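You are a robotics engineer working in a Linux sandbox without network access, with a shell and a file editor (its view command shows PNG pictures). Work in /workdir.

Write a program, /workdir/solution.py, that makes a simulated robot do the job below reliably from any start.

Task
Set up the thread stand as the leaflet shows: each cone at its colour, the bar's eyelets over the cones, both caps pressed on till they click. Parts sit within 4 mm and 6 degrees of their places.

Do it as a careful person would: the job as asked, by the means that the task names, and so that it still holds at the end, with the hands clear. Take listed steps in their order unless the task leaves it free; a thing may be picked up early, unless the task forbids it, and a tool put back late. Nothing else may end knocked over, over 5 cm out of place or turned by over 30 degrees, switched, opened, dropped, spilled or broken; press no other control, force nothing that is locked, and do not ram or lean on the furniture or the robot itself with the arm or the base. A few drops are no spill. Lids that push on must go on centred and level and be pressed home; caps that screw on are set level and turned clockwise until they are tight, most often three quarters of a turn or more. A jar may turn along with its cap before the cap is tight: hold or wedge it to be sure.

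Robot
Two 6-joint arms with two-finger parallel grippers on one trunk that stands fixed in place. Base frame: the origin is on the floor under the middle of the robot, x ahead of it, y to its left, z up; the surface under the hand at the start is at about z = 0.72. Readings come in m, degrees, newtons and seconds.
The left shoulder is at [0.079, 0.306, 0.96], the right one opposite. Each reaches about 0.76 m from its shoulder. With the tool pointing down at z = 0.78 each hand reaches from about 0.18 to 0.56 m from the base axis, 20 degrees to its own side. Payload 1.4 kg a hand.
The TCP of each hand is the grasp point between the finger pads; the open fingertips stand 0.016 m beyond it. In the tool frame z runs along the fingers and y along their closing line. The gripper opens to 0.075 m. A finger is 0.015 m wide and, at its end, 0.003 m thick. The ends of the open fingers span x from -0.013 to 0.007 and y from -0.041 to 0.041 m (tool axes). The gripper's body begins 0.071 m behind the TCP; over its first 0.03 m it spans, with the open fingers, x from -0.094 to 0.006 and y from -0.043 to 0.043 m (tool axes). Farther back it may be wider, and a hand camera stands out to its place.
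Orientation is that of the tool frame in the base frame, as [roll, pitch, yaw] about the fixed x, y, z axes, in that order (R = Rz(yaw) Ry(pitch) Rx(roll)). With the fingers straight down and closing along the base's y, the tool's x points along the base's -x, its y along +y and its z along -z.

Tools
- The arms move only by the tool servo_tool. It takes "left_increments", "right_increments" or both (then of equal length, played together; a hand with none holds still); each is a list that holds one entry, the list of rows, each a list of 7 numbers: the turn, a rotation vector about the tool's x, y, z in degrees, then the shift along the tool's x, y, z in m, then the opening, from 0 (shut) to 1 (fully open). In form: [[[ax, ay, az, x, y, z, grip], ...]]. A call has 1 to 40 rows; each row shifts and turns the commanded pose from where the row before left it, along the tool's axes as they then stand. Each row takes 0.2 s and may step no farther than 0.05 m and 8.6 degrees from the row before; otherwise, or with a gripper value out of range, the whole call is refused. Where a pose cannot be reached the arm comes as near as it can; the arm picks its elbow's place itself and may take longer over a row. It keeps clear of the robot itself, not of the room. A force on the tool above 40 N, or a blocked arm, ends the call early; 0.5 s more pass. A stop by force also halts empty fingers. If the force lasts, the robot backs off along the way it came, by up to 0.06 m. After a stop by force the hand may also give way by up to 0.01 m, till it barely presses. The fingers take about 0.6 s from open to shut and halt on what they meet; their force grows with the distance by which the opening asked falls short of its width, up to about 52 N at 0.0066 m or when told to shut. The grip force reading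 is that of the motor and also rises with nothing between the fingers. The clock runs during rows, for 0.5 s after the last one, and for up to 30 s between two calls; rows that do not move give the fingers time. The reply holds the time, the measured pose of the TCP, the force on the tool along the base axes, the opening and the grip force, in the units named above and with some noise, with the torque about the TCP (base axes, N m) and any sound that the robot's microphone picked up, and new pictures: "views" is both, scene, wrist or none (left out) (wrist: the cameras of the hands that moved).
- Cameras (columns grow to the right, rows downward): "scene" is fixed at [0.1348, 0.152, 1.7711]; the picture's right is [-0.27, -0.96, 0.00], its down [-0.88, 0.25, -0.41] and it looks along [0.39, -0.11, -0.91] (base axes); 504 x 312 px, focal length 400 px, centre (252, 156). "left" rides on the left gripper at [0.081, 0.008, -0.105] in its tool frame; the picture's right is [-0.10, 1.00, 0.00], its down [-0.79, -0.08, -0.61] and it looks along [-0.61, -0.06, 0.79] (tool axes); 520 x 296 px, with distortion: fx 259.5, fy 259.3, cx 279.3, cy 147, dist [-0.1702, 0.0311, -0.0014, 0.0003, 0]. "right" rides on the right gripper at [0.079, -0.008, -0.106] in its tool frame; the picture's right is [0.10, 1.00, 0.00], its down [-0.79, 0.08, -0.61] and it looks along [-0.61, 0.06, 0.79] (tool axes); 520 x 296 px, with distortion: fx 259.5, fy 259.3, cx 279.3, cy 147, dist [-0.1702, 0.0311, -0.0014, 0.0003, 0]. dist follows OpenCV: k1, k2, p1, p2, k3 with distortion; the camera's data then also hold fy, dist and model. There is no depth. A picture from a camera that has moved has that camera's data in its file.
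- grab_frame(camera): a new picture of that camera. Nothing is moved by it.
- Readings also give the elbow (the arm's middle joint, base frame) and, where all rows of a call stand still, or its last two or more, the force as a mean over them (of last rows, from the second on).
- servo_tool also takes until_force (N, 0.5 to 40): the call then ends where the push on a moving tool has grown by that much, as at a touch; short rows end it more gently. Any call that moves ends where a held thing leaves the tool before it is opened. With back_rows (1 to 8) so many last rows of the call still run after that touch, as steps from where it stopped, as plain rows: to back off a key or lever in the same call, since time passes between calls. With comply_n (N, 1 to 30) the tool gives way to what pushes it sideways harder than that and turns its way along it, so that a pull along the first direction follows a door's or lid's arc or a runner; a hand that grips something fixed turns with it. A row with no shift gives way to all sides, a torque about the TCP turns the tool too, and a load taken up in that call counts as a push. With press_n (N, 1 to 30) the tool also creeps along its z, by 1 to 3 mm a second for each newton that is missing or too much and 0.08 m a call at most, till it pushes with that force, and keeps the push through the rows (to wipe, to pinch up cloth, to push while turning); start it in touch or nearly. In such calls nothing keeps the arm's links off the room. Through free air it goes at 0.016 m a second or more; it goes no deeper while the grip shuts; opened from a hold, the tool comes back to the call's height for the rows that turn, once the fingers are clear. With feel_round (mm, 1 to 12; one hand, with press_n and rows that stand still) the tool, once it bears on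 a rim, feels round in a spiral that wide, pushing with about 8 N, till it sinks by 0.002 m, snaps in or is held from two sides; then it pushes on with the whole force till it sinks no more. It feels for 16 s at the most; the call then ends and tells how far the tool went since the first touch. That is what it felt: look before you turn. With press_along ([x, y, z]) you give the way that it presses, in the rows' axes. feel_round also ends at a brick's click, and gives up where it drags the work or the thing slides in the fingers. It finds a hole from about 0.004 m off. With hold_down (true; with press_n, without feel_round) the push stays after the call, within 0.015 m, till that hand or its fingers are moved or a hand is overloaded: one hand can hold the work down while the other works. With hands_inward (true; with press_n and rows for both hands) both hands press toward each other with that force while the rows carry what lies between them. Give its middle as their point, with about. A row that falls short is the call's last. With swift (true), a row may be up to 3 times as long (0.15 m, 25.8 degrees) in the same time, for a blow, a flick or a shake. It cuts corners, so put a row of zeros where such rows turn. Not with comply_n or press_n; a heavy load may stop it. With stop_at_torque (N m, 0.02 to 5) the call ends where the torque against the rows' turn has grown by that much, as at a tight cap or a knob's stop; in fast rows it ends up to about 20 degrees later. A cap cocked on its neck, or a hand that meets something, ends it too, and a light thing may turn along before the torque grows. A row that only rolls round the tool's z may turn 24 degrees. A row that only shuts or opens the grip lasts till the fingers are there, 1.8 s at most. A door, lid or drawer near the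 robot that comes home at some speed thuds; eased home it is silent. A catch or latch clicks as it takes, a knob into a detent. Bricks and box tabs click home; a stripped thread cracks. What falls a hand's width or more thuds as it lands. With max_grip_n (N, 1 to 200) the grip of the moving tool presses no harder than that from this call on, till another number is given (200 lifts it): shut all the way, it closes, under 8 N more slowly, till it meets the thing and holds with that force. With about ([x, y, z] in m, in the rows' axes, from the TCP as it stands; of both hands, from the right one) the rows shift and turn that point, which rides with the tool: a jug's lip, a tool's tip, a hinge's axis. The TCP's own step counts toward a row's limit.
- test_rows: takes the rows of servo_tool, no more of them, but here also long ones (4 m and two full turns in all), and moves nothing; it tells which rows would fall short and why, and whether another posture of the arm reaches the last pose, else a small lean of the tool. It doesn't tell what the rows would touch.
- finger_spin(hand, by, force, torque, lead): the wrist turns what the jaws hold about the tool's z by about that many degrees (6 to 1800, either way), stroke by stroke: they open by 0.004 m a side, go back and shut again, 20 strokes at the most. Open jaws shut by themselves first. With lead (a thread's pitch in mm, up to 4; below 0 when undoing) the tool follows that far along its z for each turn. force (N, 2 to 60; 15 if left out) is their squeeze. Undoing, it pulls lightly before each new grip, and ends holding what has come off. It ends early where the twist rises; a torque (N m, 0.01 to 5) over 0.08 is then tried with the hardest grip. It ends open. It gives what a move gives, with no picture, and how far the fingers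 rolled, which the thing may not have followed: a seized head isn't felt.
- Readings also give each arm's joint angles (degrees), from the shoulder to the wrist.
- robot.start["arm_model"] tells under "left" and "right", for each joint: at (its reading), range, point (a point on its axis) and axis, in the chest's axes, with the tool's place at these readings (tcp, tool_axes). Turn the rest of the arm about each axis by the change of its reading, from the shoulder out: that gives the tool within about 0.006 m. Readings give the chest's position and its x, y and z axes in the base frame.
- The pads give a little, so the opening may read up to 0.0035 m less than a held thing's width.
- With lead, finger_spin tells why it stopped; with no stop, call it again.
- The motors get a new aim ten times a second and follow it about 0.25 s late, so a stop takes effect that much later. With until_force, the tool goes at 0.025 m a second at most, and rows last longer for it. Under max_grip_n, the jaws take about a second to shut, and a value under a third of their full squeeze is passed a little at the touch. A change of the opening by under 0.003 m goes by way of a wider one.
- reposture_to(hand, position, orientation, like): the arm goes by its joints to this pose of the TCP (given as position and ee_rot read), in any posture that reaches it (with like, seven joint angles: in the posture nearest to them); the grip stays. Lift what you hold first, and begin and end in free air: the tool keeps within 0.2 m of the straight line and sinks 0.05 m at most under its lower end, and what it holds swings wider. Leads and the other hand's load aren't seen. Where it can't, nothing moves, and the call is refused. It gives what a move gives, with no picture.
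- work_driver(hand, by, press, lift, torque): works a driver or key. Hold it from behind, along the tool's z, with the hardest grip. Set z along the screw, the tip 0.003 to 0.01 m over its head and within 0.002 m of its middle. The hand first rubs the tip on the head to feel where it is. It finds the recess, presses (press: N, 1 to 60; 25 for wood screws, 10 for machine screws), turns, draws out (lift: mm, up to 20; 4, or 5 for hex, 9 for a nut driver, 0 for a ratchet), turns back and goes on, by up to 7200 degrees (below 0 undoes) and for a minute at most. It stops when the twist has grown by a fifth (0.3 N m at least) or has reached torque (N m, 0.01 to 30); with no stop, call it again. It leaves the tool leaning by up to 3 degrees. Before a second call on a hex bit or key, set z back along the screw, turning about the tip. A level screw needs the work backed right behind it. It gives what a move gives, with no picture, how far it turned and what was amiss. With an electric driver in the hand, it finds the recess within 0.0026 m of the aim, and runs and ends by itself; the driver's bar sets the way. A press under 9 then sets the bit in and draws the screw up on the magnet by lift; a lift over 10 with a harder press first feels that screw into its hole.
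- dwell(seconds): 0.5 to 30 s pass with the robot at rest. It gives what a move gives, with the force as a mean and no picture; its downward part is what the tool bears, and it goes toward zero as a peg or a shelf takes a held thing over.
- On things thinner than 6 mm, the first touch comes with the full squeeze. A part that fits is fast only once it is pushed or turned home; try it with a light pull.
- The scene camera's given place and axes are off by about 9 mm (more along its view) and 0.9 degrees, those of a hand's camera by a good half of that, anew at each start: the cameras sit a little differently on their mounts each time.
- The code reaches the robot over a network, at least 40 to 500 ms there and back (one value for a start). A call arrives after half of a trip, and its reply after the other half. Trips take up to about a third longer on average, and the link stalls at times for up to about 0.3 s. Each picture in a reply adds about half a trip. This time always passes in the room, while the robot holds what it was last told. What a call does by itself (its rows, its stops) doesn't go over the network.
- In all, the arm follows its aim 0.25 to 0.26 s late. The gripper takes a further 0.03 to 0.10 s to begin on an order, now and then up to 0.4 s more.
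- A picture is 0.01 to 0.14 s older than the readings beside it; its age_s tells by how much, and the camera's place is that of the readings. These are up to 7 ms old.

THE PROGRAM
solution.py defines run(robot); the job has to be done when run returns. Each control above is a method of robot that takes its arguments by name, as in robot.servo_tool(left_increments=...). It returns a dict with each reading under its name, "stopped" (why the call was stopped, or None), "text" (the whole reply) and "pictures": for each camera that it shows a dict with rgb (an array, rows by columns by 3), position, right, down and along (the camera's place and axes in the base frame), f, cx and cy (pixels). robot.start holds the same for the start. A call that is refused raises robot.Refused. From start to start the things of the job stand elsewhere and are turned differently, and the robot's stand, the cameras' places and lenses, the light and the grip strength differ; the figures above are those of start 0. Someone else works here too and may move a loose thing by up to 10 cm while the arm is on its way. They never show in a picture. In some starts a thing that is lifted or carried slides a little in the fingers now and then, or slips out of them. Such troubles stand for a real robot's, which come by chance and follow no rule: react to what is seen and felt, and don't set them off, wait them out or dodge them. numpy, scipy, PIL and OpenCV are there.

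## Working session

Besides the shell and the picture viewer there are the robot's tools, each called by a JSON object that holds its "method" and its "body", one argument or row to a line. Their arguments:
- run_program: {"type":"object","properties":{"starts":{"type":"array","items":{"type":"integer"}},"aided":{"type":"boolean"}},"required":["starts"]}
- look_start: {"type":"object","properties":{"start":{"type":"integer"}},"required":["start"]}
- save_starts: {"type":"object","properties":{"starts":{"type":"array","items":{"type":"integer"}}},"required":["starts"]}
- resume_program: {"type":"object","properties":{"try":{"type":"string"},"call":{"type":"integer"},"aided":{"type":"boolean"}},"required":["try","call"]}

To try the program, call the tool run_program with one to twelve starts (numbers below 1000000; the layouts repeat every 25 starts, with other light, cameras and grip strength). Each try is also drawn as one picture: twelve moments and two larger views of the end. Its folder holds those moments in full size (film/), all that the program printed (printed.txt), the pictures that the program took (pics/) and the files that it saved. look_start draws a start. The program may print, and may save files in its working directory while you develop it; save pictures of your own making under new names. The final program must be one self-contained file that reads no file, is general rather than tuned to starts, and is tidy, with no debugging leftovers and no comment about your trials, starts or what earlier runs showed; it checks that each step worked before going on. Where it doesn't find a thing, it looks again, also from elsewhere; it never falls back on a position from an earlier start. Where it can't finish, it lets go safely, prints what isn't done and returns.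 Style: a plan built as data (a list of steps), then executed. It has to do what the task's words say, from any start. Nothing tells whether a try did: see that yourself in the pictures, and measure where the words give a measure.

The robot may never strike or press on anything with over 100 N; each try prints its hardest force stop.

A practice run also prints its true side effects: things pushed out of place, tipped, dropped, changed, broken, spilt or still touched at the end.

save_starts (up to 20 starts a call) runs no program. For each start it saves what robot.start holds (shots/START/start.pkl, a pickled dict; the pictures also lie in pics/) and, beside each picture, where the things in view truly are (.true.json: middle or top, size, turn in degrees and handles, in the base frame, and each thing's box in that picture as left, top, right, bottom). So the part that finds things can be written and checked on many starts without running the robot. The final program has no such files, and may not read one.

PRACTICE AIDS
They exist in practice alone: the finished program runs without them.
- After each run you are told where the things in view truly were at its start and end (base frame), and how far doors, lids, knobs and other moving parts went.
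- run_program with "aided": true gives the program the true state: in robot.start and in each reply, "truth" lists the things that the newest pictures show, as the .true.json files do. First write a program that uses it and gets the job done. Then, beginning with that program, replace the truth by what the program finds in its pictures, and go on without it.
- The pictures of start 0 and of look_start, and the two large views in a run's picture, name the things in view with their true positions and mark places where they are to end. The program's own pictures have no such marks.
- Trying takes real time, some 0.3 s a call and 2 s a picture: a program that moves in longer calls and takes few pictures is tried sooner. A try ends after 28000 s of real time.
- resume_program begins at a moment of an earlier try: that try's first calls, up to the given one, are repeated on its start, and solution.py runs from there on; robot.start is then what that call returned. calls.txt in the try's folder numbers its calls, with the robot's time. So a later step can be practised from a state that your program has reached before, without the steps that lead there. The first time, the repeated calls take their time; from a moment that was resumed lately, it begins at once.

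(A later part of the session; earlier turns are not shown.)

{"method": "run_program", "body": {
  "starts": [150,151,152,153,154,155,156,157,158,159,160,161],
  "aided": true
}}

```text
start 150: the program ran to its end; ended at 904 s after 238 calls; force stops 0; side effects: none; picture: runs/035_start150/film.png
truly, at the start (base frame, m): cone pad middle [0.54, -0.237, 0.724], turned 31.0 degrees; cone holder middle [0.47, -0.268, 0.735], turned 163.0 degrees; thread cone middle [0.498, 0.286, 0.767], turned 118.0 degrees; cone pad middle [0.445, -0.421, 0.724], turned 57.0 degrees; cone holder middle [0.391, -0.107, 0.735], turned 99.0 degrees; thread cone middle [0.357, 0.369, 0.767], turned 132.0 degrees; cone pad middle [0.35, -0.355, 0.724], turned -176.0 degrees; cone holder middle [0.54, -0.43, 0.735], turned -156.0 degrees; thread cone middle [0.401, 0.282, 0.767], turned -85.0 degrees; cone pad middle [0.689, -0.33, 0.724], turned 105.0 degrees; cone holder middle [0.52, -0.317, 0.735], turned -89.0 degrees; thread cone middle [0.515, 0.418, 0.767], turned 159.0 degrees; mast middle [0.622, 0.364, 0.817], turned -7.0 degrees; mast middle [0.614, 0.292, 0.817], turned -7.0 degrees; guide bar middle [0.389, 0.1, 0.726], turned -82.0 degrees; mast cap middle [0.36, -0.231, 0.728], turned 17.0 degrees
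truly, at the end (base frame, m): cone pad middle [0.507, 0.132, 0.738], turned 84.0 degrees; thread cone middle [0.506, 0.133, 0.789], turned 98.0 degrees; cone pad middle [0.507, -0.092, 0.738], turned 97.0 degrees; thread cone middle [0.506, 0.058, 0.789], turned 89.0 degrees; cone pad middle [0.506, 0.058, 0.738], turned -126.0 degrees; thread cone middle [0.507, -0.016, 0.789], turned -118.0 degrees; cone pad middle [0.508, -0.017, 0.738], turned 132.0 degrees; thread cone middle [0.508, -0.093, 0.789], turned 110.0 degrees; mast middle [0.562, 0.004, 0.741], turned 21.0 degrees; mast middle [0.626, 0.081, 0.829], turned -31.0 degrees; guide bar middle [0.389, 0.1, 0.726], turned -82.0 degrees; mast cap middle [0.36, -0.231, 0.728], turned 17.0 degrees; mast cap middle [0.599, -0.333, 0.728], turned -11.0 degrees; iron heat dial middle [0.489, 0.57, 0.94], turned to 0.0 degrees (shut 0.0, open 270.0); iron middle [0.474, 0.569, 0.936], turned 0.0 degrees; mast block middle [0.618, 0.328, 0.738], turned -97.0 degrees
truly, parts that move: iron heat dial turns from 0 (shut) to 270 (open) degrees: 0 at the start, 0 to 0 on the way, 0 at the end
DROP mast [54. 73. 87.]
Trying again (mast): forced.
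Trying again (mast): a place is out of reach.
Trying again (mast): the mast lies badly in the hand.
Trying again (mast): the mast lies badly in the hand.
Stopped, as no mast is in sight and in reach. Not done: mast 1, mast 2, bar 1, cap 1, cap 2.

start 151: the program did not end by itself; ended at 744 s after 206 calls; force stops 0; side effects: none; picture: runs/035_start151/film.png
truly, at the start (base frame, m): cone pad middle [0.314, -0.283, 0.724], turned -165.0 degrees; cone holder middle [0.61, -0.313, 0.735], turned -153.0 degrees; thread cone middle [0.489, 0.179, 0.767], turned 3.0 degrees; cone pad middle [0.317, -0.376, 0.724], turned 67.0 degrees; cone holder middle [0.641, -0.376, 0.735], turned -126.0 degrees; thread cone middle [0.35, 0.283, 0.767], turned -146.0 degrees; cone pad middle [0.482, -0.297, 0.724], turned -25.0 degrees; cone holder middle [0.49, -0.229, 0.735], turned -144.0 degrees; thread cone middle [0.353, 0.197, 0.767], turned 22.0 degrees; cone pad middle [0.4, -0.43, 0.724], turned 18.0 degrees; cone holder middle [0.485, -0.375, 0.735], turned 111.0 degrees; thread cone middle [0.497, 0.289, 0.767], turned 177.0 degrees; mast middle [0.582, 0.309, 0.817], turned 3.0 degrees; mast middle [0.586, 0.238, 0.817], turned 3.0 degrees; guide bar middle [0.343, 0.024, 0.726], turned -91.0 degrees; mast cap middle [0.413, -0.351, 0.728], turned -166.0 degrees
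truly, at the end (base frame, m): cone pad middle [0.457, 0.008, 0.738], turned -130.0 degrees; thread cone middle [0.458, 0.083, 0.789], turned -10.0 degrees; cone pad middle [0.457, -0.067, 0.738], turned 113.0 degrees; thread cone middle [0.456, 0.006, 0.789], turned 174.0 degrees; cone pad middle [0.457, 0.083, 0.738], turned 18.0 degrees; thread cone middle [0.457, -0.069, 0.789], turned -9.0 degrees; cone pad middle [0.457, -0.143, 0.738], turned 60.0 degrees; thread cone middle [0.457, -0.143, 0.789], turned 137.0 degrees; mast middle [0.513, 0.045, 0.827], turned -27.0 degrees; mast middle [0.384, -0.044, 0.727], turned 0.0 degrees; guide bar middle [0.34, 0.024, 0.726], turned -91.0 degrees; mast cap middle [0.413, -0.351, 0.728], turned -166.0 degrees; mast cap middle [0.484, -0.452, 0.728], turned -3.0 degrees; iron heat dial middle [0.439, 0.52, 0.94], turned to 0.0 degrees (shut 0.0, open 270.0); iron middle [0.424, 0.519, 0.936], turned 0.0 degrees; thread stand base middle [0.472, -0.03, 0.761], turned -90.0 degrees
truly, parts that move: iron heat dial turns from 0 (shut) to 270 (open) degrees: 0 at the start, 0 to 0 on the way, 0 at the end
DROP mast [ 92. 229.  70.]
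Trying again (mast): forced.
Trying again (mast): the way to the mast is not free.
DROP mast [-67.  38. 193.]
Trying again (mast): forced.

start 152: the program did not end by itself; ended at 743 s after 202 calls; force stops 0; side effects: none; picture: runs/035_start152/film.png
truly, at the start (base frame, m): cone pad middle [0.425, -0.199, 0.724], turned -139.0 degrees; cone holder middle [0.651, -0.293, 0.735], turned -144.0 degrees; thread cone middle [0.491, 0.273, 0.767], turned 1.0 degrees; cone pad middle [0.361, -0.329, 0.724], turned 29.0 degrees; cone holder middle [0.55, -0.347, 0.735], turned -19.0 degrees; thread cone middle [0.405, 0.323, 0.767], turned 53.0 degrees; cone pad middle [0.576, -0.423, 0.724], turned -63.0 degrees; cone holder middle [0.495, -0.194, 0.735], turned 93.0 degrees; thread cone middle [0.384, 0.202, 0.767], turned 138.0 degrees; cone pad middle [0.454, -0.31, 0.724], turned -11.0 degrees; cone holder middle [0.687, -0.235, 0.735], turned -23.0 degrees; thread cone middle [0.49, 0.386, 0.767], turned -3.0 degrees; mast middle [0.678, 0.366, 0.817], turned -11.0 degrees; mast middle [0.664, 0.296, 0.817], turned -11.0 degrees; guide bar middle [0.379, 0.012, 0.726], turned -90.0 degrees; mast cap middle [0.374, -0.446, 0.728], turned 54.0 degrees
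truly, at the end (base frame, m): cone pad middle [0.506, -0.017, 0.738], turned -122.0 degrees; thread cone middle [0.507, 0.133, 0.789], turned -17.0 degrees; cone pad middle [0.506, 0.057, 0.738], turned 83.0 degrees; thread cone middle [0.508, 0.058, 0.789], turned 21.0 degrees; cone pad middle [0.507, -0.093, 0.738], turned -15.0 degrees; thread cone middle [0.507, -0.018, 0.789], turned 119.0 degrees; cone pad middle [0.507, 0.133, 0.738], turned 42.0 degrees; thread cone middle [0.507, -0.093, 0.789], turned -55.0 degrees; mast middle [0.563, 0.095, 0.827], turned -38.0 degrees; mast middle [0.524, 0.314, 0.727], turned 79.0 degrees; guide bar middle [0.379, 0.012, 0.726], turned -90.0 degrees; mast cap middle [0.374, -0.446, 0.728], turned 54.0 degrees; mast cap middle [0.459, -0.388, 0.728], turned -109.0 degrees; iron heat dial middle [0.489, 0.57, 0.94], turned to 0.0 degrees (shut 0.0, open 270.0); iron middle [0.474, 0.569, 0.936], turned 0.0 degrees; thread stand base middle [0.522, 0.02, 0.761], turned -90.0 degrees
truly, parts that move: iron heat dial turns from 0 (shut) to 270 (open) degrees: 0 at the start, 0 to 0 on the way, 0 at the end
DROP mast [109. 273.  82.]
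Trying again (mast): forced.

start 153: the program ran to its end; ended at 1389 s after 327 calls; force stops 0; side effects: none; picture: runs/035_start153/film.png
truly, at the start (base frame, m): cone pad middle [0.405, -0.292, 0.724], turned 64.0 degrees; cone holder middle [0.618, -0.358, 0.735], turned 74.0 degrees; thread cone middle [0.434, 0.232, 0.767], turned 143.0 degrees; cone pad middle [0.695, -0.28, 0.724], turned -108.0 degrees; cone holder middle [0.341, -0.149, 0.735], turned 100.0 degrees; thread cone middle [0.351, 0.298, 0.767], turned 102.0 degrees; cone pad middle [0.445, -0.4, 0.724], turned 120.0 degrees; cone holder middle [0.487, -0.23, 0.735], turned 75.0 degrees; thread cone middle [0.351, 0.2, 0.767], turned 71.0 degrees; cone pad middle [0.543, -0.307, 0.724], turned -4.0 degrees; cone holder middle [0.349, -0.384, 0.735], turned -4.0 degrees; thread cone middle [0.483, 0.378, 0.767], turned 124.0 degrees; mast middle [0.596, 0.376, 0.817], turned 10.0 degrees; mast middle [0.608, 0.305, 0.817], turned 10.0 degrees; guide bar middle [0.335, 0.013, 0.726], turned -89.0 degrees; mast cap middle [0.335, -0.208, 0.728], turned -149.0 degrees
truly, at the end (base frame, m): cone pad middle [0.456, 0.132, 0.738], turned 118.0 degrees; thread cone middle [0.457, 0.133, 0.789], turned 131.0 degrees; cone pad middle [0.457, -0.093, 0.738], turned -80.0 degrees; thread cone middle [0.458, 0.057, 0.789], turned 72.0 degrees; cone pad middle [0.456, 0.057, 0.738], turned 178.0 degrees; thread cone middle [0.457, -0.017, 0.789], turned 50.0 degrees; cone pad middle [0.458, -0.018, 0.738], turned 33.0 degrees; thread cone middle [0.457, -0.093, 0.789], turned -170.0 degrees; mast middle [0.513, 0.095, 0.827], turned -22.0 degrees; mast middle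 [0.536, 0.072, 0.727], turned 0.0 degrees; guide bar middle [0.335, 0.013, 0.726], turned -89.0 degrees; mast cap middle [0.335, -0.208, 0.728], turned -149.0 degrees; mast cap middle [0.423, -0.216, 0.728], turned 142.0 degrees; iron heat dial middle [0.439, 0.57, 0.94], turned to 0.0 degrees (shut 0.0, open 270.0); iron middle [0.424, 0.569, 0.936], turned 0.0 degrees; thread stand base middle [0.472, 0.02, 0.761], turned -90.0 degrees
truly, parts that move: iron heat dial turns from 0 (shut) to 270 (open) degrees: 0 at the start, 0 to 0 on the way, 0 at the end
Trying again (cone): the red cone is not where it was.
DROP mast [59. 92. 85.]
Trying again (mast): forced.
Trying again (mast): the mast is not where it was.
Trying again (mast): the mast is not where it was.
Trying again (mast): the mast is not where it was.
Trying again (mast): the mast is not where it was.
Trying again (mast): the mast is not where it was.
Trying again (mast): the mast is not where it was.
Trying again (mast): the mast is not where it was.
Trying again (mast): the mast is not where it was.
Trying again (mast): the mast is not where it was.
Trying again (mast): the mast is not where it was.
Stopped, as the mast step failed again and again. Not done: mast 2, bar 1, cap 1, cap 2.

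start 154: the program did not end by itself; ended at 750 s after 207 calls; force stops 0; side effects: none; picture: runs/035_start154/film.png
truly, at the start (base frame, m): cone pad middle [0.379, -0.178, 0.724], turned 11.0 degrees; cone holder middle [0.584, -0.249, 0.735], turned 173.0 degrees; thread cone middle [0.496, 0.245, 0.767], turned 80.0 degrees; cone pad middle [0.366, -0.276, 0.724], turned 57.0 degrees; cone holder middle [0.52, -0.345, 0.735], turned -89.0 degrees; thread cone middle [0.466, 0.324, 0.767], turned 12.0 degrees; cone pad middle [0.466, -0.414, 0.724], turned 161.0 degrees; cone holder middle [0.363, -0.348, 0.735], turned 79.0 degrees; thread cone middle [0.377, 0.246, 0.767], turned -77.0 degrees; cone pad middle [0.684, -0.257, 0.724], turned 156.0 degrees; cone holder middle [0.511, -0.238, 0.735], turned -73.0 degrees; thread cone middle [0.51, 0.394, 0.767], turned 90.0 degrees; mast middle [0.61, 0.363, 0.817], turned -3.0 degrees; mast middle [0.606, 0.291, 0.817], turned -3.0 degrees; guide bar middle [0.399, -0.005, 0.726], turned -84.0 degrees; mast cap middle [0.538, -0.394, 0.728], turned -146.0 degrees
truly, at the end (base frame, m): cone pad middle [0.507, 0.058, 0.738], turned 29.0 degrees; thread cone middle [0.507, 0.132, 0.789], turned 89.0 degrees; cone pad middle [0.507, -0.017, 0.738], turned 87.0 degrees; thread cone middle [0.508, 0.057, 0.789], turned -92.0 degrees; cone pad middle [0.506, 0.133, 0.738], turned -128.0 degrees; thread cone middle [0.507, -0.017, 0.789], turned -103.0 degrees; cone pad middle [0.507, -0.092, 0.738], turned 168.0 degrees; thread cone middle [0.506, -0.093, 0.789], turned 31.0 degrees; mast middle [0.61, 0.363, 0.817], turned -3.0 degrees; mast middle [0.563, 0.004, 0.741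], turned 161.0 degrees; guide bar middle [0.399, -0.005, 0.726], turned -84.0 degrees; mast cap middle [0.538, -0.394, 0.728], turned -146.0 degrees; mast cap middle [0.464, -0.181, 0.728], turned 65.0 degrees; iron heat dial middle [0.489, 0.57, 0.94], turned to 0.0 degrees (shut 0.0, open 270.0); iron middle [0.474, 0.569, 0.936], turned 0.0 degrees; mast block middle [0.608, 0.327, 0.738], turned -93.0 degrees
truly, parts that move: iron heat dial turns from 0 (shut) to 270 (open) degrees: 0 at the start, 0 to 0 on the way, 0 at the end
Trying again (cone): stopped in row 8 (left hand): the held thing left the tool; the commanded pose is now the measured one.
Trying again (cone): stopped in row 8 (left hand): the held thing left the tool; the commanded pose is now the measured one.
DROP mast [56. 69. 91.]
Trying again (mast): forced.

start 155: the program ran to its end; ended at 1418 s after 319 calls; force stops 0; side effects: none; picture: runs/035_start155/film.png
truly, at the start (base frame, m): cone pad middle [0.319, -0.173, 0.724], turned -112.0 degrees; cone holder middle [0.311, -0.37, 0.735], turned -88.0 degrees; thread cone middle [0.496, 0.228, 0.767], turned 55.0 degrees; cone pad middle [0.624, -0.395, 0.724], turned -172.0 degrees; cone holder middle [0.669, -0.252, 0.735], turned 20.0 degrees; thread cone middle [0.363, 0.341, 0.767], turned 4.0 degrees; cone pad middle [0.398, -0.196, 0.724], turned -176.0 degrees; cone holder middle [0.464, -0.236, 0.735], turned -171.0 degrees; thread cone middle [0.362, 0.222, 0.767], turned -57.0 degrees; cone pad middle [0.538, -0.297, 0.724], turned -19.0 degrees; cone holder middle [0.472, -0.312, 0.735], turned -99.0 degrees; thread cone middle [0.511, 0.318, 0.767], turned -18.0 degrees; mast middle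 [0.637, 0.367, 0.817], turned -6.0 degrees; mast middle [0.629, 0.296, 0.817], turned -6.0 degrees; guide bar middle [0.346, 0.022, 0.726], turned -95.0 degrees; mast cap middle [0.295, -0.329, 0.728], turned -80.0 degrees
truly, at the end (base frame, m): cone pad middle [0.456, -0.017, 0.738], turned -102.0 degrees; thread cone middle [0.457, 0.134, 0.789], turned 41.0 degrees; cone pad middle [0.456, -0.092, 0.738], turned -135.0 degrees; thread cone middle [0.457, 0.057, 0.789], turned -34.0 degrees; cone pad middle [0.456, 0.058, 0.738], turned -150.0 degrees; thread cone middle [0.458, -0.018, 0.789], turned -80.0 degrees; cone pad middle [0.457, 0.132, 0.738], turned 29.0 degrees; thread cone middle [0.458, -0.092, 0.789], turned -65.0 degrees; mast middle [0.513, 0.095, 0.827], turned -38.0 degrees; mast middle [0.54, 0.075, 0.727], turned -179.0 degrees; guide bar middle [0.346, 0.022, 0.726], turned -95.0 degrees; mast cap middle [0.295, -0.329, 0.728], turned -80.0 degrees; mast cap middle [0.466, -0.174, 0.728], turned 65.0 degrees; iron heat dial middle [0.439, 0.57, 0.94], turned to 0.0 degrees (shut 0.0, open 270.0); iron middle [0.424, 0.569, 0.936], turned 0.0 degrees; thread stand base middle [0.472, 0.02, 0.761], turned -90.0 degrees
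truly, parts that move: iron heat dial turns from 0 (shut) to 270 (open) degrees: 0 at the start, 0 to 0 on the way, 0 at the end
DROP mast [ 81. 109.  91.]
Trying again (mast): forced.
Trying again (mast): the mast is not where it was.
Trying again (mast): the mast is not where it was.
Trying again (mast): the mast is not where it was.
Trying again (mast): the mast is not where it was.
Trying again (mast): the mast is not where it was.
Trying again (mast): the way to the mast is not free.
Trying again (mast): the mast is not where it was.
Trying again (mast): the mast is not where it was.
Trying again (mast): the mast is not where it was.
Trying again (mast): the mast is not where it was.
Stopped, as the mast step failed again and again. Not done: mast 2, bar 1, cap 1, cap 2.

start 156: the program ran to its end; ended at 1600 s after 377 calls; force stops 0; side effects: none; picture: runs/035_start156/film.png
truly, at the start (base frame, m): cone pad middle [0.464, -0.506, 0.724], turned 75.0 degrees; cone holder middle [0.542, -0.403, 0.735], turned 105.0 degrees; thread cone middle [0.475, 0.226, 0.767], turned 172.0 degrees; cone pad middle [0.504, -0.257, 0.724], turned 21.0 degrees; cone holder middle [0.606, -0.383, 0.735], turned 147.0 degrees; thread cone middle [0.428, 0.297, 0.767], turned -180.0 degrees; cone pad middle [0.616, -0.31, 0.724], turned 167.0 degrees; cone holder middle [0.709, -0.345, 0.735], turned -96.0 degrees; thread cone middle [0.394, 0.199, 0.767], turned -177.0 degrees; cone pad middle [0.448, -0.35, 0.724], turned 97.0 degrees; cone holder middle [0.369, -0.431, 0.735], turned -104.0 degrees; thread cone middle [0.556, 0.307, 0.767], turned -97.0 degrees; mast middle [0.682, 0.308, 0.817], turned 6.0 degrees; mast middle [0.69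, 0.236, 0.817], turned 6.0 degrees; guide bar middle [0.375, -0.035, 0.726], turned -87.0 degrees; mast cap middle [0.407, -0.241, 0.728], turned -10.0 degrees
truly, at the end (base frame, m): cone pad middle [0.508, -0.143, 0.738], turned -179.0 degrees; thread cone middle [0.508, 0.084, 0.789], turned 153.0 degrees; cone pad middle [0.507, -0.068, 0.738], turned 43.0 degrees; thread cone middle [0.507, 0.007, 0.789], turned 148.0 degrees; cone pad middle [0.507, 0.007, 0.738], turned -157.0 degrees; thread cone middle [0.508, -0.068, 0.789], turned 161.0 degrees; cone pad middle [0.508, 0.083, 0.738], turned 157.0 degrees; thread cone middle [0.507, -0.142, 0.789], turned -123.0 degrees; mast middle [0.563, 0.045, 0.827], turned -22.0 degrees; mast middle [0.563, -0.105, 0.827], turned -27.0 degrees; guide bar middle [0.537, -0.029, 0.905], turned -90.0 degrees; mast cap middle [0.529, -0.107, 0.742], turned 3.0 degrees; mast cap middle [0.563, 0.045, 0.92], turned 147.0 degrees; iron middle [0.474, 0.519, 0.936], turned 0.0 degrees
truly, parts that move: iron heat dial turns from 0 (shut) to 270 (open) degrees: 0 at the start, 0 to 0 on the way, 0 at the end
DROP mast [ 84. 207. 102.]
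Trying again (mast): forced.
DROP mast [ 61. -32. 107.]
Trying again (mast): forced.
DROP bar [ -3. -12. 184.]
Trying again (bar): forced.
DROP cap [ 54. -74. 220.]
Trying again (cap): forced.
Trying again (cap): the cap is not where it was.
Stopped, as no cap is in sight and in reach. Not done: cap 2.

start 157: the program did not end by itself; ended at 735 s after 184 calls; force stops 0; side effects: none; picture: runs/035_start157/film.png
truly, at the start (base frame, m): cone pad middle [0.547, -0.334, 0.724], turned -106.0 degrees; cone holder middle [0.486, -0.344, 0.735], turned 1.0 degrees; thread cone middle [0.542, 0.261, 0.767], turned -87.0 degrees; cone pad middle [0.421, -0.175, 0.724], turned -2.0 degrees; cone holder middle [0.746, -0.235, 0.735], turned 117.0 degrees; thread cone middle [0.34, 0.344, 0.767], turned -34.0 degrees; cone pad middle [0.53, -0.178, 0.724], turned -13.0 degrees; cone holder middle [0.677, -0.292, 0.735], turned 18.0 degrees; thread cone middle [0.419, 0.258, 0.767], turned -129.0 degrees; cone pad middle [0.668, -0.364, 0.724], turned -72.0 degrees; cone holder middle [0.406, -0.292, 0.735], turned 18.0 degrees; thread cone middle [0.556, 0.361, 0.767], turned 154.0 degrees; mast middle [0.659, 0.353, 0.817], turned -6.0 degrees; mast middle [0.652, 0.281, 0.817], turned -6.0 degrees; guide bar middle [0.389, 0.038, 0.726], turned -84.0 degrees; mast cap middle [0.481, -0.245, 0.728], turned -48.0 degrees
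truly, at the end (base frame, m): cone pad middle [0.506, 0.058, 0.738], turned -64.0 degrees; thread cone middle [0.506, 0.133, 0.789], turned -103.0 degrees; cone pad middle [0.507, 0.133, 0.738], turned 31.0 degrees; thread cone middle [0.507, 0.056, 0.789], turned -71.0 degrees; cone pad middle [0.507, -0.017, 0.738], turned 5.0 degrees; thread cone middle [0.508, -0.018, 0.789], turned -158.0 degrees; cone pad middle [0.507, -0.092, 0.738], turned -42.0 degrees; thread cone middle [0.507, -0.093, 0.789], turned 104.0 degrees; mast middle [0.54, 0.078, 0.741], turned 0.0 degrees; mast middle [0.652, 0.281, 0.817], turned -6.0 degrees; guide bar middle [0.389, 0.038, 0.726], turned -84.0 degrees; mast cap middle [0.481, -0.245, 0.728], turned -48.0 degrees; mast cap middle [0.542, -0.268, 0.728], turned -178.0 degrees; iron heat dial middle [0.489, 0.57, 0.94], turned to 0.0 degrees (shut 0.0, open 270.0); iron middle [0.474, 0.569, 0.936], turned 0.0 degrees; thread stand base middle [0.522, 0.02, 0.761], turned -90.0 degrees
truly, parts that move: iron heat dial turns from 0 (shut) to 270 (open) degrees: 0 at the start, 0 to 0 on the way, 0 at the end
DROP mast [57. 89. 86.]
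Trying again (mast): forced.
Trying again (mast): the mast is not where it was.

start 158: the program did not end by itself; ended at 672 s after 186 calls; force stops 0; side effects: none; picture: runs/035_start158/film.png
truly, at the start (base frame, m): cone pad middle [0.672, -0.464, 0.724], turned -23.0 degrees; cone holder middle [0.637, -0.305, 0.735], turned -46.0 degrees; thread cone middle [0.501, 0.271, 0.767], turned -15.0 degrees; cone pad middle [0.384, -0.47, 0.724], turned 161.0 degrees; cone holder middle [0.307, -0.35, 0.735], turned 117.0 degrees; thread cone middle [0.393, 0.228, 0.767], turned 4.0 degrees; cone pad middle [0.453, -0.276, 0.724], turned 166.0 degrees; cone holder middle [0.377, -0.383, 0.735], turned -132.0 degrees; thread cone middle [0.313, 0.208, 0.767], turned -80.0 degrees; cone pad middle [0.691, -0.382, 0.724], turned 67.0 degrees; cone holder middle [0.549, -0.319, 0.735], turned -58.0 degrees; thread cone middle [0.369, 0.301, 0.767], turned 2.0 degrees; mast middle [0.635, 0.304, 0.817], turned -16.0 degrees; mast middle [0.615, 0.235, 0.817], turned -16.0 degrees; guide bar middle [0.34, -0.12, 0.726], turned -88.0 degrees; mast cap middle [0.375, -0.335, 0.728], turned 62.0 degrees
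truly, at the end (base frame, m): cone pad middle [0.457, 0.007, 0.738], turned 47.0 degrees; thread cone middle [0.458, 0.084, 0.789], turned -41.0 degrees; cone pad middle [0.456, -0.143, 0.738], turned -153.0 degrees; thread cone middle [0.457, 0.009, 0.789], turned -21.0 degrees; cone pad middle [0.457, 0.083, 0.738], turned -153.0 degrees; thread cone middle [0.458, -0.066, 0.789], turned -86.0 degrees; cone pad middle [0.457, -0.067, 0.738], turned 93.0 degrees; thread cone middle [0.458, -0.142, 0.789], turned -47.0 degrees; mast middle [0.635, 0.304, 0.817], turned -16.0 degrees; mast middle [0.54, 0.005, 0.727], turned 180.0 degrees; guide bar middle [0.34, -0.12, 0.726], turned -88.0 degrees; mast cap middle [0.375, -0.335, 0.728], turned 62.0 degrees; mast cap middle [0.458, -0.383, 0.728], turned 175.0 degrees; iron heat dial middle [0.439, 0.52, 0.94], turned to 0.0 degrees (shut 0.0, open 270.0); iron middle [0.424, 0.519, 0.936], turned 0.0 degrees; thread stand base middle [0.472, -0.03, 0.761], turned -90.0 degrees
truly, parts that move: iron heat dial turns from 0 (shut) to 270 (open) degrees: 0 at the start, 0 to 0 on the way, 0 at the end
DROP mast [55. 73. 88.]
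Trying again (mast): forced.

start 159: the program ran to its end; ended at 1049 s after 242 calls; force stops 0; side effects: none; picture: runs/035_start159/film.png
truly, at the start (base frame, m): cone pad middle [0.535, -0.139, 0.724], turned -65.0 degrees; cone holder middle [0.486, -0.331, 0.735], turned -167.0 degrees; thread cone middle [0.436, 0.327, 0.767], turned 113.0 degrees; cone pad middle [0.543, -0.399, 0.724], turned -49.0 degrees; cone holder middle [0.79, -0.354, 0.735], turned -28.0 degrees; thread cone middle [0.458, 0.432, 0.767], turned 102.0 degrees; cone pad middle [0.708, -0.249, 0.724], turned 44.0 degrees; cone holder middle [0.456, -0.141, 0.735], turned -168.0 degrees; thread cone middle [0.457, 0.245, 0.767], turned 115.0 degrees; cone pad middle [0.455, -0.253, 0.724], turned 3.0 degrees; cone holder middle [0.465, -0.394, 0.735], turned 22.0 degrees; thread cone middle [0.635, 0.387, 0.767], turned -130.0 degrees; mast middle [0.759, 0.42, 0.817], turned -25.0 degrees; mast middle [0.729, 0.355, 0.817], turned -25.0 degrees; guide bar middle [0.444, 0.07, 0.726], turned -90.0 degrees; mast cap middle [0.394, -0.354, 0.728], turned 66.0 degrees
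truly, at the end (base frame, m): cone pad middle [0.557, -0.042, 0.738], turned -95.0 degrees; thread cone middle [0.557, 0.184, 0.789], turned 96.0 degrees; cone pad middle [0.556, 0.182, 0.738], turned 103.0 degrees; thread cone middle [0.557, 0.107, 0.789], turned 62.0 degrees; cone pad middle [0.556, 0.033, 0.738], turned 63.0 degrees; thread cone middle [0.557, 0.032, 0.789], turned 90.0 degrees; cone pad middle [0.556, 0.107, 0.738], turned 22.0 degrees; thread cone middle [0.557, -0.043, 0.789], turned -174.0 degrees; mast middle [0.613, 0.145, 0.827], turned -51.0 degrees; mast middle [0.636, 0.166, 0.727], turned 0.0 degrees; guide bar middle [0.443, 0.071, 0.726], turned -90.0 degrees; mast cap middle [0.394, -0.354, 0.728], turned 66.0 degrees; mast cap middle [0.567, -0.242, 0.728], turned -101.0 degrees; iron heat dial middle [0.539, 0.62, 0.94], turned to 0.0 degrees (shut 0.0, open 270.0); iron middle [0.524, 0.619, 0.936], turned 0.0 degrees; thread stand base middle [0.572, 0.07, 0.761], turned -90.0 degrees
truly, parts that move: iron heat dial turns from 0 (shut) to 270 (open) degrees: 0 at the start, 0 to 0 on the way, 0 at the end
Trying again (pad): the pad is not where it was.
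DROP mast [ 70. 122.  93.]
Trying again (mast): forced.
Stopped, as no mast is in sight and in reach. Not done: mast 2, bar 1, cap 1, cap 2.

start 160: the program ran to its end; ended at 1493 s after 350 calls; force stops 0; side effects: none; picture: runs/035_start160/film.png
truly, at the start (base frame, m): cone pad middle [0.395, -0.313, 0.724], turned -9.0 degrees; cone holder middle [0.478, -0.312, 0.735], turned -158.0 degrees; thread cone middle [0.436, 0.316, 0.767], turned 180.0 degrees; cone pad middle [0.325, -0.149, 0.724], turned -32.0 degrees; cone holder middle [0.415, -0.208, 0.735], turned 101.0 degrees; thread cone middle [0.36, 0.351, 0.767], turned 92.0 degrees; cone pad middle [0.566, -0.311, 0.724], turned 59.0 degrees; cone holder middle [0.478, -0.212, 0.735], turned 81.0 degrees; thread cone middle [0.327, 0.264, 0.767], turned -110.0 degrees; cone pad middle [0.423, -0.44, 0.724], turned 90.0 degrees; cone holder middle [0.273, -0.426, 0.735], turned -151.0 degrees; thread cone middle [0.44, 0.395, 0.767], turned 79.0 degrees; mast middle [0.597, 0.354, 0.817], turned -10.0 degrees; mast middle [0.585, 0.283, 0.817], turned -10.0 degrees; guide bar middle [0.348, 0.041, 0.726], turned -95.0 degrees; mast cap middle [0.361, -0.379, 0.728], turned -180.0 degrees
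truly, at the end (base frame, m): cone pad middle [0.457, 0.132, 0.738], turned 49.0 degrees; thread cone middle [0.456, 0.133, 0.789], turned 155.0 degrees; cone pad middle [0.456, -0.018, 0.738], turned -29.0 degrees; thread cone middle [0.456, 0.057, 0.789], turned 52.0 degrees; cone pad middle [0.457, 0.058, 0.738], turned 102.0 degrees; thread cone middle [0.456, -0.019, 0.789], turned -141.0 degrees; cone pad middle [0.458, -0.093, 0.738], turned 171.0 degrees; thread cone middle [0.457, -0.094, 0.789], turned 20.0 degrees; mast middle [0.513, 0.095, 0.827], turned -40.0 degrees; mast middle [0.476, 0.008, 0.741], turned 58.0 degrees; guide bar middle [0.348, 0.041, 0.726], turned -95.0 degrees; mast cap middle [0.361, -0.379, 0.728], turned -180.0 degrees; mast cap middle [0.573, -0.408, 0.728], turned 94.0 degrees; iron heat dial middle [0.439, 0.57, 0.94], turned to 0.0 degrees (shut 0.0, open 270.0); iron middle [0.424, 0.569, 0.936], turned 0.0 degrees; mast block middle [0.591, 0.318, 0.738], turned -100.0 degrees
truly, parts that move: iron heat dial turns from 0 (shut) to 270 (open) degrees: 0 at the start, 0 to 0 on the way, 0 at the end
DROP mast [ 95. 216.  71.]
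Trying again (mast): forced.
Trying again (mast): the mast is not where it was.
DROP mast [-73.  30. 177.]
Trying again (mast): forced.
Trying again (mast): the mast is not where it was.
Trying again (mast): the mast is not where it was.
Trying again (mast): the mast is not where it was.
Trying again (mast): the mast is not where it was.
Trying again (mast): the mast is not where it was.
Trying again (mast): the mast is not where it was.
Trying again (mast): the mast is not where it was.
Trying again (mast): the mast is not where it was.
Stopped, as the mast step failed again and again. Not done: mast 2, bar 1, cap 1, cap 2.

start 161: the program ran to its end; ended at 1528 s after 350 calls; force stops 0; side effects: none; picture: runs/035_start161/film.png
truly, at the start (base frame, m): cone pad middle [0.373, -0.188, 0.724], turned -7.0 degrees; cone holder middle [0.512, -0.164, 0.735], turned 166.0 degrees; thread cone middle [0.486, 0.24, 0.767], turned 134.0 degrees; cone pad middle [0.368, -0.286, 0.724], turned 140.0 degrees; cone holder middle [0.453, -0.425, 0.735], turned 145.0 degrees; thread cone middle [0.37, 0.401, 0.767], turned 109.0 degrees; cone pad middle [0.537, -0.258, 0.724], turned -7.0 degrees; cone holder middle [0.69, -0.3, 0.735], turned 143.0 degrees; thread cone middle [0.399, 0.285, 0.767], turned -79.0 degrees; cone pad middle [0.529, -0.404, 0.724], turned 52.0 degrees; cone holder middle [0.626, -0.331, 0.735], turned -58.0 degrees; thread cone middle [0.529, 0.332, 0.767], turned 130.0 degrees; mast middle [0.692, 0.379, 0.817], turned 2.0 degrees; mast middle [0.695, 0.307, 0.817], turned 2.0 degrees; guide bar middle [0.392, -0.014, 0.726], turned -86.0 degrees; mast cap middle [0.398, -0.39, 0.728], turned 113.0 degrees
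truly, at the end (base frame, m): cone pad middle [0.507, -0.093, 0.738], turned -3.0 degrees; thread cone middle [0.506, 0.133, 0.789], turned 122.0 degrees; cone pad middle [0.506, -0.018, 0.738], turned 171.0 degrees; thread cone middle [0.506, 0.058, 0.789], turned 63.0 degrees; cone pad middle [0.507, 0.058, 0.738], turned 27.0 degrees; thread cone middle [0.506, -0.018, 0.789], turned -110.0 degrees; cone pad middle [0.506, 0.132, 0.738], turned 121.0 degrees; thread cone middle [0.506, -0.092, 0.789], turned 92.0 degrees; mast middle [0.522, 0.013, 0.741], turned 62.0 degrees; mast middle [0.563, 0.095, 0.827], turned -22.0 degrees; guide bar middle [0.392, -0.014, 0.726], turned -86.0 degrees; mast cap middle [0.398, -0.39, 0.728], turned 113.0 degrees; mast cap middle [0.459, -0.242, 0.728], turned 24.0 degrees; iron heat dial middle [0.489, 0.57, 0.94], turned to 0.0 degrees (shut 0.0, open 270.0); iron middle [0.474, 0.569, 0.936], turned 0.0 degrees; thread stand base middle [0.522, 0.02, 0.761], turned -90.0 degrees
truly, parts that move: iron heat dial turns from 0 (shut) to 270 (open) degrees: 0 at the start, 0 to 0 on the way, 0 at the end
DROP mast [ 93. 286.  99.]
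Trying again (mast): forced.
Trying again (mast): the mast is not where it was.
DROP mast [-78.  22. 196.]
Trying again (mast): forced.
Trying again (mast): the mast is not where it was.
Trying again (mast): the mast is not where it was.
Trying again (mast): the mast is not where it was.
Trying again (mast): the mast is not where it was.
Trying again (mast): the mast is not where it was.
Trying again (mast): the mast is not where it was.
Trying again (mast): the mast is not where it was.
Trying again (mast): the mast is not where it was.
Stopped, as the mast step failed again and again. Not done: mast 2, bar 1, cap 1, cap 2.
```

```bash
cd /workdir; cp final_v9.py solution.py; for s in 151 152 154 157 158; do echo == $s; ls runs/035_start$s; tail -n 4 runs/035_start$s/out.txt | cut -c1-220; tail -n 3 runs/035_start$s/calls.txt | cut -c1-200; tail -n 3 runs/035_start$s/printed.txt; done; free -g
```

```text
== 151
calls.txt
ck
film
film.png
out.txt
pics
printed.txt
solution.py
193 MISHAP forced
195 CHECKPOINT t=705 real=1360
195 seek mast [0.39 0.   1.01]
197    misses [('bar', 0.79, 240, 0.2, 1.0)]
204 738.2 s servo_tool
205 741.1 s servo_tool
206 743.9 s servo_tool
Trying again (mast): the way to the mast is not free.
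DROP mast [-67.  38. 193.]
Trying again (mast): forced.
== 152
calls.txt
ck
film
film.png
out.txt
pics
printed.txt
solution.py
191 inspect [True, True]
191 seated True [ 0.22 -0.07 -0.21 -0.01 -0.04  0.  ]
191 CHECKPOINT t=691 real=1339
191 seek mast [0.53 0.32 0.72]
200 737.0 s servo_tool
201 740.1 s servo_tool
202 743.1 s servo_tool
DROP mast [109. 273.  82.]
Trying again (mast): forced.
== 154
calls.txt
ck
film
film.png
out.txt
pics
printed.txt
solution.py
194 mishap in fit: forced
194 MISHAP forced
196 CHECKPOINT t=711 real=1361
196 seek mast [0.56 0.09 0.9 ]
205 744.1 s servo_tool
206 747.2 s servo_tool
207 750.2 s servo_tool
Trying again (cone): stopped in row 8 (left hand): the held thing left the tool; the commanded pose is now the measured one.
DROP mast [56. 69. 91.]
Trying again (mast): forced.
== 157
calls.txt
ck
film
film.png
out.txt
pics
printed.txt
solution.py
172    misses [('mast', 0.48, 79, 10.3, -1), ('mast', 0.45, 76, 21.7, -1), ('mast', 0.45, 69, 7.8, 0.51)]
173 MISHAP the mast is not where it was
173 CHECKPOINT t=693 real=1275
173 seek mast [0.49 0.17 0.81]
182 727.9 s servo_tool
183 731.2 s servo_tool
184 734.6 s servo_tool
DROP mast [57. 89. 86.]
Trying again (mast): forced.
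Trying again (mast): the mast is not where it was.
== 158
calls.txt
ck
film
film.png
out.txt
pics
printed.txt
solution.py
173 mishap in fit: forced
173 MISHAP forced
175 CHECKPOINT t=634 real=1228
175 seek mast [0.51 0.04 0.9 ]
184 666.3 s servo_tool
185 669.3 s servo_tool
186 672.2 s servo_tool
DROP mast [55. 73. 88.]
Trying again (mast): forced.
               total        used        free      shared  buff/cache   available
Mem:               3           0           2           0           1           3
Swap:              0           0           0
```

```bash
cd /workdir && grep -H "left the tool" runs/0*/printed.txt | grep -v "^runs/0\(18\|25\|33\|34\)" | cut -c1-110; echo; grep -H "STOPPED.*left the tool" runs/0*/out.txt | cut -c1-90; echo; for r in 017 019 024 025 028 029 030 031 032 035; do echo -n "$r: $(ls -d runs/${r}_* | wc -l)  "; done; echo; grep -H "slipped" runs/0*/printed.txt runs/0*/out.txt | grep -v "^runs/0\(18\|25\|33\|34\)" | cut -c1-110 | head -30
```

```text
runs/014_start29/printed.txt:ENDED BY Mishap('stopped in row 10 (right hand): the held thing left the tool; th
runs/029_start84/printed.txt:Trying again (bar): stopped in row 14 (left hand): the held thing left the tool; 
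runs/032_start89/printed.txt:Trying again (mast): stopped in row 15 (left hand): the held thing left the tool;
runs/032_start93/printed.txt:Trying again (cone): stopped in row 12 (left hand): the held thing left the tool;
runs/032_start94/printed.txt:Trying again (cone): stopped in row 13 (left hand): the held thing left the tool;
runs/035_start154/printed.txt:Trying again (cone): stopped in row 8 (left hand): the held thing left the tool;
runs/035_start154/printed.txt:Trying again (cone): stopped in row 8 (left hand): the held thing left the tool;

runs/014_start29/out.txt:174 STOPPED stopped in row 10 (right hand): the held thing left t
runs/025_start109/out.txt:139 STOPPED stopped in row 2 (right hand): the held thing left t
runs/026_start109/out.txt:146 STOPPED stopped in row 3 (right hand): the held thing left t
runs/035_start154/out.txt:140 STOPPED stopped in row 8 (left hand): the held thing left th
runs/035_start154/out.txt:152 STOPPED stopped in row 8 (left hand): the held thing left th

017: 4  019: 8  024: 12  025: 12  028: 4  029: 12  030: 2  031: 6  032: 12  035: 12  
runs/028_start24/printed.txt:MISHAP pad the bar has slipped
runs/029_start84/printed.txt:Trying again (bar): the bar has slipped.
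runs/032_start91/printed.txt:Trying again (holder): the holder has slipped.
runs/032_start91/printed.txt:Trying again (holder): the holder has slipped.
```

```bash
cd /workdir && for s in 150 153 155 156 159 160 161; do echo == $s; awk '/FORCED DROP/{p=1} p' runs/035_start$s/out.txt | grep -E "FORCED|fallen|orient|==|MISHAP|found" | cut -c1-200 | head -14; done
```

```text
== 150
153 FORCED DROP mast 0.93 [54.05 73.17 86.68]
153 MISHAP forced
166 fallen [0.63 0.08 0.81] [ 0.5  -0.12  0.86] 17.246109 [0.09 0.73 3.49 0.   0.81 0.   1.69 5.43 5.   0.  ]
166 found True [(array([0.6 , 0.36, 0.82]), np.float64(0.23653618653592634), 35), (array([0.63, 0.08, 0.81]), np.float64(31.010118967667196), 2)]
166 == ('mast', 0) direct left (0, 0, 148) cost 0.03 tilt 50 [0.6  0.36 0.72] lean 0
188 MISHAP the mast lies badly in the hand
201 fallen [0.71 0.37 0.78] [ 0.73  0.49 -0.48] 18.863472 [ 0.    0.    0.    0.   -1.97  6.32 10.06  3.88  0.58  0.  ]
201 found True [(array([0.63, 0.07, 0.81]), np.float64(32.67915618864528), 15), (array([0.71, 0.37, 0.78]), np.float64(118.8834252972295), 2)]
211 fallen [0.61 0.08 0.81] [ 0.61 -0.04  0.79] 20.72895 [-0.73  1.77  5.29  0.    0.24  0.    1.31  7.24  5.62  0.  ]
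237 found False []
== 153
155 FORCED DROP mast 0.81 [59.1  92.04 84.59]
155 MISHAP forced
168 fallen [0.68 0.34 0.78] [-0.72 -0.46  0.51] 13.937133 [ 0.    0.    0.    0.   -0.92  3.32 10.3   0.59  0.65  0.  ]
168 found True [(array([0.6 , 0.37, 0.82]), np.float64(0.1752841830015642), 34), (array([0.68, 0.34, 0.78]), np.float64(59.326066121263715), 2)]
168 == ('mast', 0) direct left (0, 0, 148) cost 0.03 tilt 50 [0.6  0.37 0.72] lean 0
186 == ('mast', 1) direct left (0, 0, 148) cost 3.21 tilt 40 [0.74 0.38 0.74] lean 63
188 orient [0.67 0.33 0.78] [-0.75 -0.48  0.45] -24.80316110454826 -20.568761109434675
189 MISHAP the mast is not where it was
200 fallen [0.68 0.32 0.79] [-0.75 -0.29  0.6 ] 15.516448 [ 0.    0.    0.    0.   -0.91 10.18  2.96  3.3  -0.02  0.  ]
200 found True [(array([0.68, 0.32, 0.79]), np.float64(53.39555100080266), 2)]
200 == ('mast', 1) direct left (0, 0, 148) cost 1.09 tilt 35 [0.75 0.35 0.73] lean 53
201 orient [0.68 0.32 0.79] [-0.75 -0.29  0.6 ] -12.04428083309549 -13.495144157391541
202 MISHAP the mast is not where it was
213 fallen [0.68 0.32 0.79] [-0.75 -0.3   0.59] 14.217539 [ 0.    0.    0.    0.   -1.09  9.67  2.39  3.25  0.    0.  ]
== 155
151 FORCED DROP mast 0.75 [ 81.   109.15  90.9 ]
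151 MISHAP forced
164 fallen [0.66 0.29 0.79] [-0.79  0.06  0.6 ] 16.079279 [ 0.    0.    0.    0.   -1.86  2.09 -2.34  9.78  0.    8.41]
164 found True [(array([0.63, 0.36, 0.82]), np.float64(0.12980626617816543), 32), (array([0.66, 0.29, 0.79]), np.float64(52.87482625578228), 2)]
164 == ('mast', 0) direct left (0, 0, 148) cost 0.02 tilt 50 [0.63 0.36 0.72] lean 0
189 fallen [0.35 0.34 0.79] [-0.06 -0.8   0.6 ] 15.300292 [ 6.51 11.64  0.    0.    0.    0.    0.    0.   -1.24 -1.61]
189 found True [(array([0.35, 0.34, 0.79]), np.float64(53.28938583844266), 2)]
189 == ('mast', 1) direct left (0, 0, 148) cost 0.40 tilt 50 [0.35 0.41 0.73] lean 53
190 orient [0.35 0.34 0.79] [-0.06 -0.8   0.6 ] -13.200172399207226 -15.917894144128882
191 MISHAP the mast is not where it was
202 fallen [0.67 0.31 0.79] [-0.72 -0.47  0.51] 16.722466 [ 0.    0.    0.    0.   -1.37  7.38 10.4   1.52 -1.39  0.18]
202 found True [(array([0.67, 0.31, 0.79]), np.float64(59.4777526450733), 2)]
202 == ('mast', 1) direct left (0, 0, 148) cost 1.83 tilt 30 [0.74 0.36 0.74] lean 59
203 orient [0.67 0.31 0.79] [-0.72 -0.47  0.51] 43.678179272246325 53.01685797846283
== 156
159 FORCED DROP mast 0.56 [ 83.85 206.5  101.68]
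159 MISHAP forced
172 fallen [0.58 0.21 0.81] [-0.07 -0.    1.  ] 8.679748 [0.   0.   0.   0.   0.   1.35 2.78 4.3  0.   0.26]
172 found True [(array([0.68, 0.31, 0.82]), np.float64(0.15210190157506534), 28), (array([0.58, 0.21, 0.81]), np.float64(4.229569081956435), 2)]
172 == ('mast', 0) direct left (0, 0, 148) cost 0.03 tilt 50 [0.68 0.31 0.72] lean 0
186 == ('mast', 1) direct left (0, 0, 148) cost 0.09 tilt 50 [0.58 0.21 0.72] lean 2
194 FORCED DROP mast 0.68 [ 60.78 -32.47 106.73]
194 MISHAP forced
207 fallen [ 0.57 -0.05  0.83] [-0.01 -0.01  1.  ] 22.535242 [ 1.19  0.    7.38  0.    0.    1.24  4.89  5.4   2.46 -0.03]
207 found True [(array([ 0.57, -0.05,  0.83]), np.float64(0.9697473109234231), 2)]
207 == ('mast', 1) direct right (0, 0, 148) cost 0.04 tilt 50 [ 0.57 -0.05  0.74] lean 1
229 == ('bar', 0) direct right (-31, -37.5, 7.6) cost 0.56 tilt 30 [ 0.4  -0.03  0.72] lean 0
236 FORCED DROP bar 0.53 [ -3.48 -11.59 184.23]
236 MISHAP forced
== 159
190 FORCED DROP mast 0.75 [ 70.3  122.22  93.3 ]
190 MISHAP forced
203 fallen [0.63 0.36 0.77] [ 0.6   0.58 -0.55] 18.782873 [0.   0.   0.   0.   0.   2.42 7.61 2.6  2.78 3.37]
203 found True [(array([0.75, 0.41, 0.82]), np.float64(0.17420443952503362), 30), (array([0.63, 0.36, 0.77]), np.float64(123.31137892485621), 2)]
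203 == ('mast', 0) direct left (0, 0, 148) cost 0.11 tilt 68 [0.75 0.41 0.72] lean 0
232 fallen [0.74 0.35 0.8 ] [ 0.76  0.47 -0.44] 20.20342 [ 0.    0.    0.    0.    0.    4.96 12.3   1.82  1.13  0.  ]
232 found True [(array([0.74, 0.35, 0.8 ]), np.float64(116.41705733601087), 2)]
242 fallen [0.77 0.36 0.78] [ 0.77  0.45 -0.45] 21.274809 [ 0.    0.    0.    0.    0.    6.09 12.1   2.04  1.05  0.  ]
242 found True [(array([0.77, 0.36, 0.78]), np.float64(116.46106455425253), 2)]
== 160
165 FORCED DROP mast 0.38 [ 94.66 215.97  70.77]
165 MISHAP forced
178 fallen [0.37 0.39 0.76] [-0.12 -0.91  0.4 ] 19.24812 [11.58 10.57  0.    0.    0.    0.    0.    0.   -1.59 -1.32]
178 found True [(array([0.61, 0.35, 0.82]), np.float64(0.20634148520068415), 33), (array([0.37, 0.39, 0.76]), np.float64(66.7192802864332), 2)]
178 == ('mast', 0) direct left (0, 0, 148) cost 0.02 tilt 50 [0.61 0.35 0.72] lean 0
200 == ('mast', 1) direct left (0, 0, 148) cost 0.40 tilt 50 [0.38 0.48 0.72] lean 67
202 orient [0.37 0.39 0.76] [-0.12 -0.91  0.4 ] -1.8621872794455827 -4.618152929591548
203 MISHAP the mast is not where it was
214 fallen [0.37 0.37 0.72] [-0.89 -0.46  0.05] 38.450546 [7.96 9.48 0.   0.   0.   0.   1.84 0.   9.69 9.48]
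214 found True [(array([0.37, 0.37, 0.72]), np.float64(87.26279515169644), 2)]
214 == ('mast', 1) ('relay', array([0.41, 0.19, 0.73]), np.float64(90.0)) left (0, 0, 145) cost 2.58 tilt 110 [0.46 0.41 0.72] lean 87
215 orient [0.37 0.37 0.72] [-0.89 -0.46  0.05] 50.41447790294113 42.30331279810117
216 orient [0.37 0.37 0.72] [-0.89 -0.45  0.03] 35.24866111218701 28.15312240168885
222 orient [0.36 0.27 0.73] [-0.5   0.87  0.  ] 7.712465333251996 19.933469450916853
== 161
172 FORCED DROP mast 0.48 [ 92.67 286.48  99.31]
172 MISHAP forced
185 fallen [0.35 0.33 0.79] [-0.07 -0.8   0.59] 13.376076 [ 8.63  5.47  0.    0.    0.    0.    0.    0.   -0.13 -0.59]
185 found True [(array([0.68, 0.3 , 0.82]), np.float64(0.0943408356515776), 34), (array([0.35, 0.33, 0.79]), np.float64(53.606128053234606), 2)]
185 == ('mast', 0) direct left (0, 0, 148) cost 0.02 tilt 50 [0.68 0.3  0.72] lean 0
214 fallen [0.69 0.33 0.81] [-0.78 -0.07  0.62] 25.765232 [ 0.    0.    0.    0.   -0.32  0.64  0.86  8.97  7.15  8.46]
214 found True [(array([0.69, 0.33, 0.81]), np.float64(51.341243557021244), 2)]
214 == ('mast', 1) direct left (0, 0, 128) cost 0.73 tilt 40 [0.76 0.33 0.75] lean 51
215 orient [0.69 0.33 0.81] [-0.78 -0.07  0.62] -7.632558045386423 -9.886954765554753
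216 MISHAP the mast is not where it was
227 fallen [0.62 0.32 0.76] [ 0.94 -0.04  0.34] 25.555159 [0.   0.4  0.   0.   0.34 4.42 4.87 5.9  3.78 5.85]
227 found True [(array([0.62, 0.32, 0.76]), np.float64(70.2744558701062), 2)]
227 == ('mast', 1) ('relay', array([0.34, 0.22, 0.73]), np.float64(90.0)) left (0, 0, 145) cost 2.07 tilt 110 [0.53 0.33 0.73] lean 70
228 orient [0.62 0.32 0.76] [ 0.94 -0.04  0.34] 24.159000646172434 17.79492083070015
```

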